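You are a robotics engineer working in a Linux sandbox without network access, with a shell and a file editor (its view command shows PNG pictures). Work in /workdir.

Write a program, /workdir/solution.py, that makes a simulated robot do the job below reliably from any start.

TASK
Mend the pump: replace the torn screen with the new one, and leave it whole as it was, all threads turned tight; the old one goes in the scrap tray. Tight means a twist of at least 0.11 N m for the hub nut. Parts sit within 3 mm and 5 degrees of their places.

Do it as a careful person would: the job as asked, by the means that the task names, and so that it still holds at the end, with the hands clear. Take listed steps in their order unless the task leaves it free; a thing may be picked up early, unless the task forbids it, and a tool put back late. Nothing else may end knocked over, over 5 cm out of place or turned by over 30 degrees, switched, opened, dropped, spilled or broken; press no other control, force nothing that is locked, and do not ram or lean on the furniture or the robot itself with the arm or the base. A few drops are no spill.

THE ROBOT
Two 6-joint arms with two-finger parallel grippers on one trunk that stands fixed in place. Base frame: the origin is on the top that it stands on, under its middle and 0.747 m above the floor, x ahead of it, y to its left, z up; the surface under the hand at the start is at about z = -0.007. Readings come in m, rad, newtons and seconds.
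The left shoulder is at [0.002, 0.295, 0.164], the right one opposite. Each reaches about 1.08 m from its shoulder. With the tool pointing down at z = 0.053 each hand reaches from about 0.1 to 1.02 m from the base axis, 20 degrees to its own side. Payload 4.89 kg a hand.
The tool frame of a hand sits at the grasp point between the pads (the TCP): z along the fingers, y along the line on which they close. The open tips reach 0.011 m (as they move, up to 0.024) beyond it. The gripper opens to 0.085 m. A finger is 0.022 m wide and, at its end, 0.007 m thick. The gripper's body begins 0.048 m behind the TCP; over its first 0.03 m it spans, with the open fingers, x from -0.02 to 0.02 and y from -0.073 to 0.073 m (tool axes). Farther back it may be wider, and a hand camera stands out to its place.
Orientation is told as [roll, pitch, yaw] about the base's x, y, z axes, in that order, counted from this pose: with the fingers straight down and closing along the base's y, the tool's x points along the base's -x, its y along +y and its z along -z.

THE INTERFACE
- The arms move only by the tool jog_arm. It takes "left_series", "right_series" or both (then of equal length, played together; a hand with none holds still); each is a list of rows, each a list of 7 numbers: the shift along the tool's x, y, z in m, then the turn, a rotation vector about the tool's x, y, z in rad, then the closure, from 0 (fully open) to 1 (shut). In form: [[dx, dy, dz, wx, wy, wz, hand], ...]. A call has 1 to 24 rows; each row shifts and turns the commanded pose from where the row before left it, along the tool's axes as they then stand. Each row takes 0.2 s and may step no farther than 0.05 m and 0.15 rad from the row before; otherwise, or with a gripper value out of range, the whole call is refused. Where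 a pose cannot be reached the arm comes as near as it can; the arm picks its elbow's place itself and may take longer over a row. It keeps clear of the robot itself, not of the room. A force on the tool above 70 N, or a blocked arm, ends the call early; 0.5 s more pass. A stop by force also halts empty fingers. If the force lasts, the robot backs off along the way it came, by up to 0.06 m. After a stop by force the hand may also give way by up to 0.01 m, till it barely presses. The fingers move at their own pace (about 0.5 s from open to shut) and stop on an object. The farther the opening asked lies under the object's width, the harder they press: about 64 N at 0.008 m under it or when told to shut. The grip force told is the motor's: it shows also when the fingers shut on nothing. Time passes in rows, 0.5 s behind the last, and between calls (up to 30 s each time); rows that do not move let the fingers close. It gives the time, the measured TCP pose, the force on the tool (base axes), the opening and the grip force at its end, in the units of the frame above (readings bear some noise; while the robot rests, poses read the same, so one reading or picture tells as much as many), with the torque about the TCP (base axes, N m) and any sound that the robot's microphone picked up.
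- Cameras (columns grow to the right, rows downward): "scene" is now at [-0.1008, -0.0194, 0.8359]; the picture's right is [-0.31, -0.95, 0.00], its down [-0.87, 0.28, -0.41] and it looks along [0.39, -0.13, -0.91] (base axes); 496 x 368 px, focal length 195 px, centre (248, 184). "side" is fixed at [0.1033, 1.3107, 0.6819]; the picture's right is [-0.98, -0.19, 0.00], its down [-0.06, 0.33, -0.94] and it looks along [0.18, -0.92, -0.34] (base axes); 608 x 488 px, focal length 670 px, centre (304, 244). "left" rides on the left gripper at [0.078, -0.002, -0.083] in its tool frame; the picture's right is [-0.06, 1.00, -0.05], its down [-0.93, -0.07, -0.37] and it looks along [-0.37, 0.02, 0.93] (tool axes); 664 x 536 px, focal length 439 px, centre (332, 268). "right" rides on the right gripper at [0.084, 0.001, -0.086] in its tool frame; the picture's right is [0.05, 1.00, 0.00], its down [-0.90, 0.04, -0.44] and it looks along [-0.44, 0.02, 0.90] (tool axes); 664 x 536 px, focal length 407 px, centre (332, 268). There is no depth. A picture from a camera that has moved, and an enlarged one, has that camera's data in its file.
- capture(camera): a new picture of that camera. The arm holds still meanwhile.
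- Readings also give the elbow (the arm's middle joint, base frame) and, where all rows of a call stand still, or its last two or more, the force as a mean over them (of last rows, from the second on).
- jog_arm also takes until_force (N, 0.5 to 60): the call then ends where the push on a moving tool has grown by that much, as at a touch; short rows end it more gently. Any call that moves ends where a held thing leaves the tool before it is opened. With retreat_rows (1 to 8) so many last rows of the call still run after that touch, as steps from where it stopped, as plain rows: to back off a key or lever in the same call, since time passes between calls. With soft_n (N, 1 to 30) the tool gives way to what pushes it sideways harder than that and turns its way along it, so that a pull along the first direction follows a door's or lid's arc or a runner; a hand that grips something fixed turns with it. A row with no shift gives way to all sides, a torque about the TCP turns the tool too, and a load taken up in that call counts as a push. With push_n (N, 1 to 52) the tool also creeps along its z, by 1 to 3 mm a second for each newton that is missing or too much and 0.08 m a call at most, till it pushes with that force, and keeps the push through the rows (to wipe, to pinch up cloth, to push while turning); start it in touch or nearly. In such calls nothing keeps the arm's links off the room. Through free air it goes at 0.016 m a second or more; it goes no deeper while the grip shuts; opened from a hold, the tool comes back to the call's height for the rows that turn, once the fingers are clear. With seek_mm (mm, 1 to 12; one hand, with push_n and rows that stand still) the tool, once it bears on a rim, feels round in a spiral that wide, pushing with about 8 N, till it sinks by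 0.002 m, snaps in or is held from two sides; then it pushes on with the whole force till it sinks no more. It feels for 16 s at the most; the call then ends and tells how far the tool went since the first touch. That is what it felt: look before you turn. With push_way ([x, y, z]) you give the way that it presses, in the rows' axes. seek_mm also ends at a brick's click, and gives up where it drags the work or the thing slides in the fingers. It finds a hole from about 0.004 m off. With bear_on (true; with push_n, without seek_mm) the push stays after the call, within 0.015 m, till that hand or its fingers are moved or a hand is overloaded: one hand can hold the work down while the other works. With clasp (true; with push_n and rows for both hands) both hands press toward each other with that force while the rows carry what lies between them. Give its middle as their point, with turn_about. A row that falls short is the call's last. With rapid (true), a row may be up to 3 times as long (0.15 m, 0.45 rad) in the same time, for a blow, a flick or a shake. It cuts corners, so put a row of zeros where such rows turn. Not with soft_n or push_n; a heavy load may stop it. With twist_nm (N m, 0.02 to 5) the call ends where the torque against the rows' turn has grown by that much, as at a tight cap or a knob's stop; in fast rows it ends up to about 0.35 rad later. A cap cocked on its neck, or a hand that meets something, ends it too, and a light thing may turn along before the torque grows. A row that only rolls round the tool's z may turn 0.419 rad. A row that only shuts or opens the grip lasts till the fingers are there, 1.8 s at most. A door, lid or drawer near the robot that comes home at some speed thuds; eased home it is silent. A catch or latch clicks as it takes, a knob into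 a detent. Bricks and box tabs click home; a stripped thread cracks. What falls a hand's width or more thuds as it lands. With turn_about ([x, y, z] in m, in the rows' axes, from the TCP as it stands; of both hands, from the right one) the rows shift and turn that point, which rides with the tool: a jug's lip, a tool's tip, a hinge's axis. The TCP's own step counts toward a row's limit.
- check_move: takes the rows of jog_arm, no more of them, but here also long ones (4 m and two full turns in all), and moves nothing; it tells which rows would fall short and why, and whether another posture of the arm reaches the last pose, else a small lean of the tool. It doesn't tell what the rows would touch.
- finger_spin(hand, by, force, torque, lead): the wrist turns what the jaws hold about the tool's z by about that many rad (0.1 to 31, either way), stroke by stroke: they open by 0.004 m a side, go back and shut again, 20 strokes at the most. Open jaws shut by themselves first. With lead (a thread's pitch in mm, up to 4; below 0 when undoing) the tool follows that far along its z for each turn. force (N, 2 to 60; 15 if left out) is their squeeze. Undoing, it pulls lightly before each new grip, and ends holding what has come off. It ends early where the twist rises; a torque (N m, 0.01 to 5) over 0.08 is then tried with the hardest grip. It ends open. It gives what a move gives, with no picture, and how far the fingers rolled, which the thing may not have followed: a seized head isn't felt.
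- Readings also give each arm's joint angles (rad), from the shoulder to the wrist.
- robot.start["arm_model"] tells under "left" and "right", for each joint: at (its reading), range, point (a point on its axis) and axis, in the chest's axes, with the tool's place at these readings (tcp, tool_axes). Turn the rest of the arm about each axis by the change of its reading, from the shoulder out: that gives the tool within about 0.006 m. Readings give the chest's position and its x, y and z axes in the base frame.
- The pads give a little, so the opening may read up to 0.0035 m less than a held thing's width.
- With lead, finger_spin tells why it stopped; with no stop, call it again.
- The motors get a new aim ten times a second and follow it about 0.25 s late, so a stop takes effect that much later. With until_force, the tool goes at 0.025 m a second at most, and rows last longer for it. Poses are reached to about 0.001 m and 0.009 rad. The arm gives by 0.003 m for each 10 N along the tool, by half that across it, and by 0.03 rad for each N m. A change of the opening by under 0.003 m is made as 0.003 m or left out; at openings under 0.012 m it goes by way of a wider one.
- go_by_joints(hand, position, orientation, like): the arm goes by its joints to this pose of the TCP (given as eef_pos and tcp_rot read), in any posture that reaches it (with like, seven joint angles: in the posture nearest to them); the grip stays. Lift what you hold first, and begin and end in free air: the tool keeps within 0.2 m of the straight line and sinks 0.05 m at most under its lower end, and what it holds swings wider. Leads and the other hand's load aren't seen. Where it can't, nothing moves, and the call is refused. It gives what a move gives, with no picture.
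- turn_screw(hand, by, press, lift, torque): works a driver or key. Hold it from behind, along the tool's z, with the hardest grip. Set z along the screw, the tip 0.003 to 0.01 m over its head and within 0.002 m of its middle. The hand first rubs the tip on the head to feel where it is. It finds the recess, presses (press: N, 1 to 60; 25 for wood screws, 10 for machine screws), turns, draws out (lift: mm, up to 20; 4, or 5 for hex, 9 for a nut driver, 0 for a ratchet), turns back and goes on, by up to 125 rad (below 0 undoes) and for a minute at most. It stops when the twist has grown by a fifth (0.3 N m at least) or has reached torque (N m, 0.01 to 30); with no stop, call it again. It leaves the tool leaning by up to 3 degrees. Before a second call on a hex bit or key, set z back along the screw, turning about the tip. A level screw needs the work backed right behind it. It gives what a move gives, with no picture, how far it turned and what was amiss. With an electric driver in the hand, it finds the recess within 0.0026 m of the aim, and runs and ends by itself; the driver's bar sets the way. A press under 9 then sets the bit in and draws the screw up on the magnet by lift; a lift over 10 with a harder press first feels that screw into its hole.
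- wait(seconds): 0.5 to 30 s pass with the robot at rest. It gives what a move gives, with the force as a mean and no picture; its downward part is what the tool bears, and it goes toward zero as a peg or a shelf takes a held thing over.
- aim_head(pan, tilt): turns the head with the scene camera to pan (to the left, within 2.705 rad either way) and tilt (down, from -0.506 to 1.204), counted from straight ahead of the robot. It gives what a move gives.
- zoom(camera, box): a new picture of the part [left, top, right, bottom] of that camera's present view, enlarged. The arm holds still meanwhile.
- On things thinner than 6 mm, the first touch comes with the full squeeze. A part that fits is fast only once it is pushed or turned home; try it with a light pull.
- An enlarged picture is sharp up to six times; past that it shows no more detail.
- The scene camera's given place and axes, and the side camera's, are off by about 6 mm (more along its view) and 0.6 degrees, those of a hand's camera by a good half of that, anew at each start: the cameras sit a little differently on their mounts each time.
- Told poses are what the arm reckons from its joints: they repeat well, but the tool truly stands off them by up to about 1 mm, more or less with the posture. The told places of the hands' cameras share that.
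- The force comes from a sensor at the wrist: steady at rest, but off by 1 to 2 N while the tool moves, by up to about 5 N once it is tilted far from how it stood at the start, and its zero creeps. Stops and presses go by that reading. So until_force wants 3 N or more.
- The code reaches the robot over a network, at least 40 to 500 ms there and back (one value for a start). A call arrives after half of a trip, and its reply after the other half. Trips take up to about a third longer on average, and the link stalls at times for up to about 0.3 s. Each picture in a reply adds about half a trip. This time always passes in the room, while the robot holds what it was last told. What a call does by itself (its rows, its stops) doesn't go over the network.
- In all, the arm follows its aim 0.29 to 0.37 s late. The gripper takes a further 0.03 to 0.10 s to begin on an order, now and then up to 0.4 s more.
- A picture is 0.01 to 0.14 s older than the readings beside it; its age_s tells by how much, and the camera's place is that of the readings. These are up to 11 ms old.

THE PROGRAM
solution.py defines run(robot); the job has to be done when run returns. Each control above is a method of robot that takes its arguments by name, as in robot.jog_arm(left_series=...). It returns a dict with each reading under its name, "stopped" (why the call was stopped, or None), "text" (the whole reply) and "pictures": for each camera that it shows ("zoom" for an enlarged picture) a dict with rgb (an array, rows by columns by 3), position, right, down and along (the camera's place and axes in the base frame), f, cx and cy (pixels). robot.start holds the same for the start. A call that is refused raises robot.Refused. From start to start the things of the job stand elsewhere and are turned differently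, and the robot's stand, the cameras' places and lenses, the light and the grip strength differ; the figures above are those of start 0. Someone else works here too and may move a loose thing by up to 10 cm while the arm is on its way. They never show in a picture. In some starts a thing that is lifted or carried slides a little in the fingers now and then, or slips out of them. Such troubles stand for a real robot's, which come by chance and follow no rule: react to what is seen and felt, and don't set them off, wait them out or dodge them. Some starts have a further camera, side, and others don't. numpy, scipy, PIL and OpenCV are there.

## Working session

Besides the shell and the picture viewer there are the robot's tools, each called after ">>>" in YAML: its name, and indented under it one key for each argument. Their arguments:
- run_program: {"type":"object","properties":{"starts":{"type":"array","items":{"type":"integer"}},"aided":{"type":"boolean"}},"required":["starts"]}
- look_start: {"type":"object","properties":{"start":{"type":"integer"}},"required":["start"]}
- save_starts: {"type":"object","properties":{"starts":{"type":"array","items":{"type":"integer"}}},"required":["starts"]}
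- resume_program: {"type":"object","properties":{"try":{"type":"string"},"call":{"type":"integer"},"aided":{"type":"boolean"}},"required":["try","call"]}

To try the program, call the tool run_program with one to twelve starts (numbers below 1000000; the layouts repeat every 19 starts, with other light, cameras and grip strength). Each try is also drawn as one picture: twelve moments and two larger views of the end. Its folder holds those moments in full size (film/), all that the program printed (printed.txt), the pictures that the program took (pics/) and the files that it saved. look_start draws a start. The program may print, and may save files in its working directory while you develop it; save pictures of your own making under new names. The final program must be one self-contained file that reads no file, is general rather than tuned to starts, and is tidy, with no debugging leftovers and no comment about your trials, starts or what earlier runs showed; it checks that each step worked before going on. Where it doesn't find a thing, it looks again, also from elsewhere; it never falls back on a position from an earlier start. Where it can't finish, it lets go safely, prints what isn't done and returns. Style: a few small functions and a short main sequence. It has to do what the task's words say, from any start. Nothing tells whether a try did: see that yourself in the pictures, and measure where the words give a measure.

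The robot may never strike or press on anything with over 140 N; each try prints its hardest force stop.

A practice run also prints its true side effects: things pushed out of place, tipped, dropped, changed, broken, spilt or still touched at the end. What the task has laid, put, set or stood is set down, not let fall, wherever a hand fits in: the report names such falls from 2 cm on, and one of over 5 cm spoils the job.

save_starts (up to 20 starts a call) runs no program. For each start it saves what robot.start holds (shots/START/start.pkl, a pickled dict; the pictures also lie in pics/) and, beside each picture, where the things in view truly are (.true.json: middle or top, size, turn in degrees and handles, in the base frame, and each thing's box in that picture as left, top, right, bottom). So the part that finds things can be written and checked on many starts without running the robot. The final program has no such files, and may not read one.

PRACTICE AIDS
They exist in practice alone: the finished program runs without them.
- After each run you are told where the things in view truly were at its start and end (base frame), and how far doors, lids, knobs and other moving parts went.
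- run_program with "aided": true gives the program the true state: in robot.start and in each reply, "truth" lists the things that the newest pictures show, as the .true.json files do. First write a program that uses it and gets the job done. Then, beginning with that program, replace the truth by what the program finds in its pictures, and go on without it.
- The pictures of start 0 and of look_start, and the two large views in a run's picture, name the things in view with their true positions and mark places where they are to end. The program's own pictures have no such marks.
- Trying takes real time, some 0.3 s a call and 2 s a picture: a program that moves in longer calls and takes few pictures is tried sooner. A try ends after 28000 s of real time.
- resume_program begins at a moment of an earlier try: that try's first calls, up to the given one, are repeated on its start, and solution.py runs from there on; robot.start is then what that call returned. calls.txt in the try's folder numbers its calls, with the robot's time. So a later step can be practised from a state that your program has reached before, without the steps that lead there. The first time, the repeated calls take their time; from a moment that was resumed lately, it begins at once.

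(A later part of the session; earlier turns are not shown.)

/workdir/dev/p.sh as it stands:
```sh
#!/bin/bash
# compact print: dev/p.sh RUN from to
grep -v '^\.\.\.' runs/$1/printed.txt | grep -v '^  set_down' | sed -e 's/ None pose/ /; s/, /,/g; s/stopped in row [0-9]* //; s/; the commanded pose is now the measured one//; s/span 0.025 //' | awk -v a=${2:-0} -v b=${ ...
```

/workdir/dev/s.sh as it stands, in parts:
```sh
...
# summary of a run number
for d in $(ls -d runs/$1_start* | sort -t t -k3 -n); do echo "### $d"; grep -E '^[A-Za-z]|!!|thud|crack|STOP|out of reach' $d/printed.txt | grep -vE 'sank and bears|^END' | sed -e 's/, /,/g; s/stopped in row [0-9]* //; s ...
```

>>> resume_program:
  try: "018_start13"
  call: 88
  aided: true

```text
start 13: the program ran to its end; ended at 187 s after 18 calls; force stops 1, the hardest at 70 N; side effects: wash cap is still touched; picture: runs/020_start13/film.png
truly, at the start (base frame, m): pump housing middle [0.283, -0.129, 0.071], turned -44.0 degrees; new screen middle [0.245, -0.36, 0.002], turned -174.0 degrees; filter guard middle [0.282, -0.13, 0.08], turned -44.0 degrees; spray arm middle [0.282, -0.13, 0.112], turned -44.0 degrees; hub nut middle [0.282, -0.13, 0.13], turned -44.0 degrees; spindle cap middle [0.282, -0.13, 0.151], turned -44.0 degrees; torn screen middle [0.282, -0.13, 0.061], turned -44.0 degrees; scrap tray top [0.257, 0.177, -0.003], turned -88.0 degrees; leaflet middle [0.509, -0.101, 0.126], turned -92.0 degrees; ketchup bottle middle [0.671, 0.242, 0.088], turned -175.0 degrees
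truly, at the end (base frame, m): pump housing middle [0.283, -0.129, 0.071], turned -44.0 degrees; new screen middle [0.245, -0.36, 0.002], turned -174.0 degrees; filter guard middle [0.282, -0.13, 0.08], turned -45.0 degrees; spray arm middle [0.282, -0.13, 0.112], turned -45.0 degrees; hub nut middle [0.282, -0.13, 0.13], turned -44.0 degrees; spindle cap middle [0.33, 0.019, 0.003], turned -40.0 degrees; torn screen middle [0.282, -0.13, 0.061], turned -44.0 degrees; scrap tray top [0.257, 0.177, -0.003], turned -88.0 degrees; scrap tray middle [0.257, 0.177, 0.005], turned -88.0 degrees; leaflet middle [0.509, -0.101, 0.126], turned -92.0 degrees; ketchup bottle middle [0.671, 0.242, 0.088], turned -175.0 degrees; soda can middle [0.401, 0.436, 0.054], turned -143.0 degrees
grip 0.0403 [ 0.2 -0.5  0. ] 0.0208 21.4 (0.039, 0)
True stopped in row 11 (right hand): the force on the tool changed by as much as was asked; the
0.005 -0.0061 [0.2 0.1 0.9] 0.0208 31.6 (-0.007, 0)
press -0.0061 [-1.2 -2.4 10.6] 0.0208 30.6 (-0.007, 0)
grip 0.0301 [ 0.5 -0.3 -0.4] 0.0208 51.5 (0.029, 0)
True stopped in row 9 (right hand): the force on the tool changed by as much as was asked; the 
0.005 -0.0064 [ 0.2 -0.4  0.9] 0.0208 51.4 (-0.007, 0)
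press -0.0064 [-1.2 -2.3 10.1] 0.0208 51.5 (-0.007, 0)
grip 0.0294 [ 0.1  0.  -0.5] 0.0208 83.2 (0.029, 0)
 the force on the tool passed its limit at 70 N (the re
trouble -0.0065 [0.4 0.1 0.5] 0.0208 83.6 (-0.007, 0)
wait -0.0063 [ 0.5  0.3 -0.2] 0.0208 83.5 (-0.007, 0)
wait -0.0065 [-0.1  0.4 -0.5] 0.0208 83.3 (-0.007, 0)
far 0.0298 [ 0.1  0.3 -0.1] 0.0208 83.9 (0.029, 0)
True
far -0.0063 [0.9 0.1 0.8] 0.0208 83.5 (-0.007, 0)
```

```bash
cd /workdir && for s in 7 9 10; do echo "## $s"; awk '/== call.*screw_on/{f=1} f' runs/018_start$s/printed.txt | awk '/grasp/{g=1} g' | awk '{print} /binds/{n++; if(n==1) exit}' | grep -vE 'turn nut|let_go|lift' | sed -e 's/ None pose/ /; s/, /,/g; s/stopped in row [0-9]* //; s/; the commanded pose is now the measured one//; s/span 0.025 //' | cut -c1-170; done
```

```text
## 7
  grasp 361 nut right  [0.4206,-0.2696,0.0029,0.002,-0.007,0.337] F [-0.8,-0.1,0.3] Tz 0.01 w 0.0327 53.1 ([0.421,-0.269,0.005],132.0,0,-0.002)
    feel 366  right True pose [0.223,0.1532,0.1537,0.004,-0.002,1.576] F [-0.6,-0.2,1.0] Tz 0.0 w 0.0327 53.5 
  thread_on 366 nut right  [0.223,0.1532,0.1537,0.004,-0.002,1.576] F [-0.6,-0.2,1.0] Tz 0.0 w 0.0327 53.5 ([0.223,0.154,0.157],-157.0,0,0.149)
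     match 371 nut score 0.55 (0.2228,0.1531) err mm (-0.2-0.9j) dz 0.8
    feel 374  right False pose [0.2231,0.1533,0.1542,0.003,-0.002,1.63] F [-1.2,0.0,-0.1] Tz 0.01 w 0.0488 0.1 
  grasp 375 nut right  [0.2232,0.1533,0.1544,0.002,-0.002,1.63] F [-1.1,-0.1,-0.2] Tz -0.01 w 0.0337 53.7 ([0.223,0.154,0.157],-157.0,0,0.149)
     stroke 377 z 0.1535 F [-1.3,3.1,1.2] Tz 0.0 w 0.0337 ([0.223,0.154,0.156],13.0,0,0.148)
     stroke 383 z 0.1524 F [-3.8,2.8,2.0] Tz 0.0 w 0.0337 ([0.223,0.154,0.155],59.0,0,0.147)
     stroke 389 z 0.1519 F [-2.0,0.0,2.9] Tz 0.01 w 0.0333 ([0.223,0.154,0.154],105.0,0,0.146)
     stroke 395 z 0.1511 F [-1.3,0.1,0.2] Tz 0.01 w 0.0333 ([0.223,0.154,0.152],150.0,0,0.144)
     stroke 401 z 0.1504 F [-1.6,0.2,0.8] Tz 0.01 w 0.0333 ([0.223,0.154,0.151],-165.0,0,0.143)
     stroke 407 z 0.1493 F [-1.2,-0.2,-0.6] Tz 0.01 w 0.0333 ([0.223,0.154,0.15],-119.0,0,0.142)
     stroke 413 z 0.1487 F [-1.7,0.1,0.6] Tz 0.01 w 0.0333 ([0.223,0.154,0.149],-74.0,0,0.141)
     stroke 419 z 0.1478 F [-1.5,-0.7,-0.1] Tz 0.0 w 0.0333 ([0.223,0.154,0.148],-29.0,0,0.14)
      tw 425 True yaw 1.869 Tz -0.08 nut -140.0 housing -99.0
      tw 426 False yaw 1.883 Tz 0.07 nut -139.0 housing -99.0
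      tw 427 False yaw 1.876 Tz 0.07 nut -140.0 housing -99.0
      tw 428 False yaw 1.869 Tz 0.08 nut -140.0 housing -99.0
      tw 429 False yaw 1.864 Tz 0.09 nut -140.0 housing -99.0
      tw 430 False yaw 1.857 Tz 0.08 nut -141.0 housing -99.0
      tw 431 False yaw 1.85 Tz 0.08 nut -141.0 housing -99.0
      tw 432 False yaw 1.845 Tz 0.08 nut -141.0 housing -99.0
      tw 433 False yaw 1.838 Tz 0.09 nut -142.0 housing -99.0
      tw 434 False yaw 1.829 Tz 0.09 nut -142.0 housing -99.0
      tw 435 False yaw 1.822 Tz 0.09 nut -143.0 housing -99.0
      tw 436 False yaw 1.817 Tz 0.08 nut -143.0 housing -99.0
      tw 437 False yaw 1.81 Tz 0.08 nut -143.0 housing -99.0
      tw 438 False yaw 1.801 Tz 0.09 nut -144.0 housing -99.0
      tw 439 False yaw 1.794 Tz 0.09 nut -144.0 housing -99.0
      tw 440 False yaw 1.787 Tz 0.09 nut -145.0 housing -99.0
      tw 441 False yaw 1.782 Tz 0.08 nut -145.0 housing -99.0
      tw 442 False yaw 1.775 Tz 0.09 nut -145.0 housing -99.0
      tw 443 False yaw 1.766 Tz 0.09 nut -146.0 housing -99.0
      tw 444 False yaw 1.759 Tz 0.08 nut -146.0 housing -99.0
      tw 445 False yaw 1.754 Tz 0.08 nut -147.0 housing -99.0
      tw 446 False yaw 1.747 Tz 0.08 nut -147.0 housing -99.0
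      tw 447 False yaw 1.738 Tz 0.09 nut -148.0 housing -99.0
      tw 448 False yaw 1.736 Tz 0.29 nut -148.0 housing -99.0
     stroke 448 z 0.1478 F [-0.3,-0.8,0.1] Tz 0.29 w 0.0327 ([0.223,0.154,0.147],-148.0,0,0.139)
nut: the nut binds before it is home
## 9
  grasp 348 nut left  [0.4504,0.2512,0.001,-0.003,0.002,-0.44] F [0.0,-0.3,0.2] Tz 0.0 w 0.0341 66.8 ([0.451,0.251,0.005],179.0,0,-0.003)
    feel 353  left True pose [0.2627,-0.1143,0.1549,-0.004,0.005,-1.573] F [0.3,-0.3,0.4] Tz -0.01 w 0.0336 66.5 
  thread_on 353 nut left  [0.2627,-0.1143,0.1549,-0.004,0.005,-1.573] F [0.3,-0.3,0.4] Tz -0.01 w 0.0336 66.5 ([0.263,-0.115,0.159],114.0,0,0.151)
     match 358 nut score 0.53 (0.2627,-0.1138) err mm (-0.3+1.2j) dz -0.0
    feel 361  left False pose [0.263,-0.1139,0.1549,-0.003,0.005,-1.555] F [-0.2,-0.5,0.2] Tz 0.0 w 0.0497 0.0 
  grasp 362 nut left  [0.2628,-0.1139,0.1552,-0.003,0.005,-1.555] F [-0.1,0.1,0.6] Tz -0.01 w 0.0336 65.9 ([0.263,-0.115,0.159],114.0,0,0.151)
     stroke 364 z 0.1548 F [1.0,-6.4,0.8] Tz 0.0 w 0.0336 ([0.263,-0.115,0.158],-11.0,0,0.15)
     stroke 370 z 0.1542 F [-2.9,-1.7,0.7] Tz -0.01 w 0.0336 ([0.263,-0.115,0.157],34.0,0,0.149)
     stroke 376 z 0.1534 F [-3.3,-0.3,2.4] Tz -0.01 w 0.0336 ([0.263,-0.115,0.156],80.0,0,0.148)
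     stroke 382 z 0.1526 F [-2.4,-1.8,-0.1] Tz 0.0 w 0.0336 ([0.263,-0.115,0.155],125.0,0,0.147)
     stroke 388 z 0.1519 F [-2.5,-1.2,2.3] Tz -0.03 w 0.0336 ([0.263,-0.115,0.154],170.0,0,0.146)
     stroke 394 z 0.1509 F [-3.4,-2.6,-0.6] Tz 0.0 w 0.0336 ([0.263,-0.115,0.152],-146.0,0,0.144)
     stroke 400 z 0.1500 F [-3.3,-0.3,0.9] Tz 0.01 w 0.0336 ([0.263,-0.115,0.151],-101.0,0,0.143)
     stroke 406 z 0.1489 F [-3.3,-0.6,0.1] Tz -0.02 w 0.0336 ([0.263,-0.115,0.15],-56.0,0,0.142)
      tw 412 True yaw -1.651 Tz -0.11 nut 108.0 housing -96.0
      tw 413 False yaw -1.656 Tz 0.06 nut 108.0 housing -96.0
      tw 414 False yaw -1.661 Tz 0.06 nut 107.0 housing -96.0
      tw 415 False yaw -1.668 Tz 0.05 nut 107.0 housing -96.0
      tw 416 False yaw -1.675 Tz 0.06 nut 106.0 housing -96.0
      tw 417 False yaw -1.681 Tz 0.07 nut 106.0 housing -96.0
      tw 418 False yaw -1.686 Tz 0.07 nut 106.0 housing -96.0
      tw 419 False yaw -1.693 Tz 0.08 nut 105.0 housing -96.0
      tw 420 False yaw -1.705 Tz 0.07 nut 105.0 housing -96.0
      tw 421 False yaw -1.71 Tz 0.08 nut 104.0 housing -96.0
      tw 422 False yaw -1.716 Tz 0.08 nut 104.0 housing -96.0
      tw 423 False yaw -1.722 Tz 0.09 nut 104.0 housing -96.0
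      tw 424 False yaw -1.728 Tz 0.08 nut 103.0 housing -96.0
      tw 425 False yaw -1.738 Tz 0.09 nut 103.0 housing -96.0
      tw 426 False yaw -1.743 Tz 0.09 nut 103.0 housing -96.0
      tw 427 False yaw -1.749 Tz 0.09 nut 102.0 housing -96.0
      tw 428 False yaw -1.756 Tz 0.09 nut 102.0 housing -96.0
      tw 429 False yaw -1.766 Tz 0.1 nut 101.0 housing -96.0
      tw 430 False yaw -1.772 Tz 0.1 nut 101.0 housing -96.0
      tw 431 False yaw -1.777 Tz 0.11 nut 101.0 housing -96.0
      tw 432 False yaw -1.785 Tz 0.1 nut 100.0 housing -96.0
      tw 433 False yaw -1.792 Tz 0.1 nut 100.0 housing -96.0
      tw 434 False yaw -1.798 Tz 0.1 nut 99.0 housing -96.0
      tw 435 False yaw -1.806 Tz 0.11 nut 99.0 housing -96.0
      tw 436 False yaw -1.811 Tz 0.11 nut 99.0 housing -96.0
      tw 437 False yaw -1.821 Tz 0.1 nut 98.0 housing -96.0
      tw 438 False yaw -1.827 Tz 0.1 nut 98.0 housing -96.0
      tw 439 False yaw -1.831 Tz 0.11 nut 98.0 housing -96.0
      tw 440 False yaw -1.841 Tz 0.11 nut 97.0 housing -96.0
      tw 441 False yaw -1.847 Tz 0.11 nut 97.0 housing -96.0
      tw 442 False yaw -1.855 Tz 0.1 nut 96.0 housing -96.0
      tw 443 False yaw -1.861 Tz 0.1 nut 96.0 housing -96.0
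      tw 444 False yaw -1.869 Tz 0.1 nut 95.0 housing -96.0
      tw 445 False yaw -1.877 Tz 0.1 nut 95.0 housing -96.0
      tw 446 False yaw -1.882 Tz 0.1 nut 95.0 housing -96.0
      tw 447 False yaw -1.89 Tz 0.11 nut 94.0 housing -96.0
      tw 448 False yaw -1.895 Tz 0.11 nut 94.0 housing -96.0
      tw 449 False yaw -1.904 Tz 0.15 nut 93.0 housing -96.0
      tw 450 False yaw -1.904 Tz 0.29 nut 93.0 housing -96.0
     stroke 450 z 0.1487 F [-0.3,0.1,0.2] Tz 0.29 w 0.0336 ([0.263,-0.115,0.149],93.0,0,0.141)
nut: the nut binds before it is home
## 10
  grasp 357 nut right  [0.2893,-0.2214,-0.0007,-0.005,0.002,0.717] F [0.0,0.2,0.1] Tz 0.02 w 0.0332 74.6 ([0.291,-0.221,0.003],-27.0,0,-0.004)
    feel 362  right True pose [0.3346,0.1836,0.15,-0.003,0.005,0.787] F [-3.4,0.9,1.3] Tz 0.02 w 0.0332 73.9 
  thread_on 362 nut right  [0.3346,0.1836,0.15,-0.003,0.005,0.787] F [-3.4,0.9,1.3] Tz 0.02 w 0.0332 73.9 ([0.336,0.184,0.154],-22.0,0,0.146)
     match 367 nut score 0.54 (0.3355,0.1844) err mm (-0.5+0.4j) dz 0.1
    feel 370  right False pose [0.3351,0.1843,0.1504,0.0,-0.001,0.787] F [0.2,0.1,-0.3] Tz 0.05 w 0.0493 0.1 
  grasp 371 nut right  [0.3352,0.1842,0.1507,-0.002,-0.004,0.789] F [0.3,0.0,0.1] Tz 0.02 w 0.0332 74.5 ([0.336,0.184,0.154],-22.0,0,0.146)
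     stroke 373 z 0.1502 F [0.3,0.1,2.6] Tz 0.01 w 0.0332 ([0.336,0.184,0.154],-171.0,0,0.146)
     stroke 379 z 0.1495 F [0.4,-0.5,2.8] Tz 0.03 w 0.0332 ([0.336,0.184,0.153],-126.0,0,0.145)
     stroke 385 z 0.1488 F [-0.4,-1.7,3.0] Tz 0.04 w 0.0332 ([0.336,0.184,0.151],-81.0,0,0.143)
     stroke 391 z 0.1477 F [0.0,-0.4,2.7] Tz 0.03 w 0.0332 ([0.336,0.184,0.15],-36.0,0,0.142)
     stroke 397 z 0.1467 F [-0.5,-0.5,2.7] Tz 0.02 w 0.0332 ([0.336,0.184,0.149],9.0,0,0.141)
     stroke 403 z 0.1458 F [0.0,0.9,-0.4] Tz 0.02 w 0.0332 ([0.336,0.184,0.148],54.0,0,0.14)
     stroke 409 z 0.1452 F [-0.2,-0.5,2.9] Tz 0.02 w 0.0332 ([0.336,0.184,0.147],99.0,0,0.139)
      tw 415 True yaw -3.107 Tz -0.03 nut 69.0 housing -78.0
      tw 416 False yaw -3.107 Tz -0.03 nut 69.0 housing -78.0
      tw 417 False yaw -3.114 Tz 0.09 nut 69.0 housing -78.0
      tw 418 False yaw -3.121 Tz 0.07 nut 69.0 housing -78.0
      tw 419 False yaw -3.128 Tz 0.08 nut 68.0 housing -78.0
      tw 420 False yaw -3.133 Tz 0.09 nut 68.0 housing -78.0
      tw 421 False yaw -3.14 Tz 0.07 nut 67.0 housing -78.0
      tw 422 False yaw 3.136 Tz 0.08 nut 67.0 housing -78.0
      tw 423 False yaw 3.129 Tz 0.09 nut 67.0 housing -78.0
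      tw 424 False yaw 3.123 Tz 0.09 nut 66.0 housing -78.0
      tw 425 False yaw 3.115 Tz 0.08 nut 66.0 housing -78.0
      tw 426 False yaw 3.103 Tz 0.1 nut 65.0 housing -78.0
      tw 427 False yaw 3.098 Tz 0.1 nut 65.0 housing -78.0
      tw 428 False yaw 3.091 Tz 0.11 nut 65.0 housing -78.0
      tw 429 False yaw 3.086 Tz 0.1 nut 64.0 housing -78.0
      tw 430 False yaw 3.079 Tz 0.09 nut 64.0 housing -78.0
      tw 431 False yaw 3.072 Tz 0.11 nut 63.0 housing -78.0
      tw 432 False yaw 3.066 Tz 0.09 nut 63.0 housing -78.0
      tw 433 False yaw 3.059 Tz 0.09 nut 63.0 housing -78.0
      tw 434 False yaw 3.049 Tz 0.09 nut 62.0 housing -78.0
      tw 435 False yaw 3.042 Tz 0.1 nut 62.0 housing -78.0
      tw 436 False yaw 3.037 Tz 0.09 nut 61.0 housing -78.0
      tw 437 False yaw 3.032 Tz 0.09 nut 61.0 housing -78.0
      tw 438 False yaw 3.025 Tz 0.1 nut 61.0 housing -78.0
      tw 439 False yaw 3.014 Tz 0.12 nut 60.0 housing -78.0
      tw 440 False yaw 3.009 Tz 0.1 nut 60.0 housing -78.0
      tw 441 False yaw 3.002 Tz 0.1 nut 59.0 housing -78.0
      tw 442 False yaw 2.997 Tz 0.11 nut 59.0 housing -78.0
      tw 443 False yaw 2.988 Tz 0.11 nut 59.0 housing -78.0
      tw 444 False yaw 2.981 Tz 0.11 nut 58.0 housing -78.0
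      tw 445 False yaw 2.976 Tz 0.11 nut 58.0 housing -78.0
      tw 446 False yaw 2.971 Tz 0.11 nut 58.0 housing -78.0
      tw 447 False yaw 2.962 Tz 0.12 nut 57.0 housing -78.0
      tw 448 False yaw 2.955 Tz 0.11 nut 57.0 housing -78.0
      tw 449 False yaw 2.946 Tz 0.11 nut 56.0 housing -78.0
      tw 450 False yaw 2.939 Tz 0.1 nut 56.0 housing -78.0
      tw 451 False yaw 2.934 Tz 0.12 nut 56.0 housing -78.0
      tw 452 False yaw 2.925 Tz 0.1 nut 55.0 housing -78.0
      tw 453 False yaw 2.92 Tz 0.1 nut 55.0 housing -78.0
      tw 454 False yaw 2.913 Tz 0.11 nut 54.0 housing -78.0
      tw 455 False yaw 2.904 Tz 0.11 nut 54.0 housing -78.0
      tw 456 False yaw 2.899 Tz 0.11 nut 54.0 housing -78.0
      tw 457 False yaw 2.894 Tz 0.11 nut 53.0 housing -78.0
      tw 458 False yaw 2.883 Tz 0.11 nut 53.0 housing -78.0
      tw 459 False yaw 2.878 Tz 0.11 nut 52.0 housing -78.0
      tw 460 False yaw 2.873 Tz 0.11 nut 52.0 housing -78.0
      tw 461 False yaw 2.864 Tz 0.13 nut 52.0 housing -78.0
      tw 462 False yaw 2.864 Tz 0.25 nut 52.0 housing -78.0
     stroke 462 z 0.1456 F [0.4,0.2,-0.2] Tz 0.25 w 0.0332 ([0.336,0.184,0.147],52.0,0,0.139)
nut: the nut binds before it is home
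```

```bash
cd /workdir && dev/p.sh 018_start7 449 670 150 | grep -vE 'turn nut|let_go|lift|feel|match' | awk '/tw .* False/{n++; if(n%8!=1) next} {print}' | head -50; dev/p.sh 018_start2 96 175 160| grep -E 'stroke|feel|nut:'; for s in 2 4 5 6 11 12; do echo "# $s"; grep -E ' tw ' runs/018_start$s/printed.txt | sed -n '1p;$p'; done
```

```text
  grasp 458 nut right  [0.2231,0.1513,0.1486,0.002,0.0,1.647] F [-1.2,-1.0,0.0] Tz 0.02 w 0.034 54.2 ([0.223,0.154,0.147],-148.0,0,0.139)
      tw 460 True yaw 1.63 Tz -0.1 nut -143.0 housing -99.0
      tw 461 False yaw 1.643 Tz -0.02 nut -142.0 housing -99.0
      tw 469 True yaw 1.527 Tz -0.07 nut -145.0 housing -104.0
      tw 470 False yaw 1.538 Tz -0.08 nut -145.0 housing -104.0
      tw 478 False yaw 1.487 Tz 0.08 nut -148.0 housing -104.0
      tw 486 False yaw 1.427 Tz 0.09 nut -151.0 housing -104.0
     stroke 491 z 0.1481 F [-4.0,-5.2,0.2] Tz 0.27 w 0.0353 ([0.223,0.152,0.147],-153.0,0,0.139)
nut: the nut binds before it is home
  grasp 502 nut right  [0.2229,0.15,0.1491,0.004,-0.003,1.546] F [-4.2,-1.6,0.3] Tz 0.04 w 0.0343 53.3 ([0.223,0.152,0.147],-153.0,0,0.139)
      tw 504 True yaw 1.527 Tz -0.09 nut -149.0 housing -104.0
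      tw 507 False yaw 1.524 Tz 0.08 nut -149.0 housing -104.0
      tw 513 True yaw 1.426 Tz -0.06 nut -142.0 housing -104.0
      tw 516 False yaw 1.426 Tz 0.08 nut -143.0 housing -104.0
      tw 522 True yaw 1.157 Tz -0.01 nut -138.0 housing -104.0
      tw 525 False yaw 1.192 Tz 0.03 nut -136.0 housing -104.0
      tw 531 True yaw 0.863 Tz -0.07 nut -150.0 housing -110.0
      tw 534 False yaw 0.873 Tz 0.07 nut -149.0 housing -110.0
      tw 540 True yaw 0.651 Tz -0.07 nut -159.0 housing -118.0
      tw 543 False yaw 0.648 Tz 0.09 nut -159.0 housing -118.0
      tw 549 True yaw 0.424 Tz -0.02 nut -155.0 housing -119.0
      tw 552 False yaw 0.457 Tz 0.05 nut -153.0 housing -119.0
      tw 558 True yaw 0.105 Tz -0.04 nut -153.0 housing -119.0
      tw 561 False yaw 0.128 Tz 0.04 nut -152.0 housing -119.0
      tw 567 True yaw -0.208 Tz -0.09 nut -166.0 housing -126.0
      tw 570 False yaw -0.215 Tz 0.06 nut -167.0 housing -126.0
      tw 576 True yaw -0.452 Tz -0.03 nut -175.0 housing -139.0
      tw 579 False yaw -0.393 Tz 0.05 nut -173.0 housing -139.0
      tw 585 True yaw -0.756 Tz -0.04 nut 173.0 housing -151.0
      tw 588 False yaw -0.716 Tz 0.04 nut 175.0 housing -151.0
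      tw 594 True yaw -1.047 Tz -0.05 nut 168.0 housing -155.0
   !! SLID 594 nut [2.8 0.5 1.  0. ] ([0.223,0.148,0.147],168.0,0,0.139) tcp z 0.1719
      tw 597 False yaw -1.033 Tz 0.07 nut 169.0 housing -155.0
      tw 603 True yaw -1.318 Tz -0.08 nut 167.0 housing -156.0
   !! SLID 603 nut [ 3.3 -0.8 -0.2  0. ] ([0.222,0.146,0.147],167.0,0,0.14) tcp z 0.1721
      tw 606 False yaw -1.311 Tz 0.06 nut 167.0 housing -156.0
      tw 612 True yaw -1.529 Tz -0.1 nut 159.0 housing -156.0
      tw 615 False yaw -1.531 Tz 0.07 nut 159.0 housing -156.0
      tw 621 True yaw -1.618 Tz -0.09 nut 155.0 housing -156.0
      tw 624 False yaw -1.625 Tz 0.28 nut 155.0 housing -156.0
     stroke 624 z 0.1480 F [-0.5,0.0,0.1] Tz 0.28 w 0.0327 ([0.222,0.146,0.147],155.0,0,0.139)
nut: the nut binds before it is home
  grasp 636 nut right  [0.2219,0.1439,0.1483,0.0,0.0,1.471] F [-0.8,0.4,-0.5] Tz 0.01 w 0.0337 53.1 ([0.222,0.146,0.147],155.0,0,0.139)
      tw 638 True yaw 1.461 Tz -0.07 nut 154.0 housing -158.0
     stroke 644 z 0.1483 F [-0.8,-0.1,-0.7] Tz 0.23 w 0.0337 ([0.222,0.146,0.147],153.0,0,0.139)
nut: the nut binds before it is home
  grasp 655 nut right  [0.2219,0.1438,0.1477,-0.002,-0.002,1.445] F [2.7,0.3,0.5] Tz 0.03 w 0.0337 53.1 ([0.222,0.146,0.147],153.0,0,0.139)
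      tw 657 True yaw 1.433 Tz -0.08 nut 152.0 housing -161.0
      tw 659 False yaw 1.431 Tz 0.09 nut 152.0 housing -161.0
     stroke 666 z 0.1477 F [-0.7,-0.8,-0.5] Tz 0.52 w 0.0337 ([0.222,0.147,0.147],150.0,0,0.139)
    feel 106  left False pose [0.3121,0.1026,0.1323,-0.001,-0.003,-1.089] F [-0.2,-0.8,-0.1] Tz 0.01 w 0.0468 0.1 
     stroke 109 z 0.1332 F [3.8,-8.3,-7.8] Tz -0.01 w 0.0308 ([0.313,0.101,0.137],103.0,0,0.13)
     stroke 115 z 0.1341 F [-0.5,-4.7,-6.5] Tz -0.03 w 0.0304 ([0.313,0.101,0.138],57.0,0,0.131)
     stroke 121 z 0.1350 F [1.0,-4.4,-2.6] Tz 0.0 w 0.0304 ([0.313,0.101,0.139],12.0,0,0.132)
    feel 122  left True pose [0.3123,0.1009,0.135,0.002,-0.002,2.182] F [-0.3,-4.1,-1.1] Tz 0.0 w 0.0304 55.3 
    feel 123  left False pose [0.3123,0.1009,0.135,0.002,0.0,2.182] F [-1.8,-2.6,4.3] Tz 0.0 w 0.0304 54.6 
nut: the nut sticks on the spindle
    feel 135  left False pose [0.3126,0.1004,0.1323,-0.002,0.0,-0.958] F [-0.2,0.4,0.1] Tz 0.01 w 0.0463 0.1 
     stroke 138 z 0.1332 F [-3.1,3.6,-5.4] Tz -0.02 w 0.0304 ([0.312,0.101,0.14],-167.0,0,0.133)
     stroke 144 z 0.1339 F [0.8,0.6,-7.1] Tz 0.0 w 0.0304 ([0.312,0.101,0.141],147.0,0,0.134)
     stroke 150 z 0.1345 F [-0.5,0.2,-6.5] Tz -0.01 w 0.0304 ([0.312,0.101,0.142],102.0,0,0.135)
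     stroke 156 z 0.1356 F [-0.3,0.1,-4.4] Tz -0.03 w 0.0304 ([0.312,0.101,0.143],57.0,0,0.136)
     stroke 162 z 0.1379 F [-0.1,0.1,0.0] Tz 0.03 w 0.0304 ([0.313,0.101,0.146],12.0,0,0.138)
    feel 163  left False pose [0.3126,0.1006,0.1674,-0.002,0.0,2.182] F [-0.5,-0.3,-1.2] Tz -0.01 w 0.0304 54.8 
    feel 168  left True pose [0.5404,0.5801,-0.0024,0.003,0.002,0.323] F [-0.3,-0.4,0.8] Tz 0.04 w 0.0304 54.9 
# 2
      tw 438 True yaw 1.801 Tz 0.0 nut -54.0 housing -83.0
      tw 448 False yaw 1.482 Tz 0.28 nut -72.0 housing -83.0
# 4
      tw 439 True yaw -2.145 Tz -0.1 nut 171.0 housing -74.0
      tw 467 False yaw -2.328 Tz 0.25 nut 160.0 housing -74.0
# 5
      tw 424 True yaw 3.096 Tz -0.1 nut 155.0 housing -82.0
      tw 464 False yaw 2.835 Tz 0.24 nut 140.0 housing -82.0
# 6
      tw 411 True yaw 2.829 Tz -0.04 nut 94.0 housing -89.0
      tw 453 False yaw 2.545 Tz 0.27 nut 78.0 housing -89.0
# 11
      tw 409 True yaw -1.73 Tz -0.12 nut -77.0 housing -80.0
      tw 447 False yaw -1.976 Tz 0.28 nut -91.0 housing -80.0
# 12
      tw 479 True yaw 1.719 Tz -0.08 nut -103.0 housing -106.0
      tw 531 False yaw 1.368 Tz 0.22 nut -123.0 housing -106.0
```

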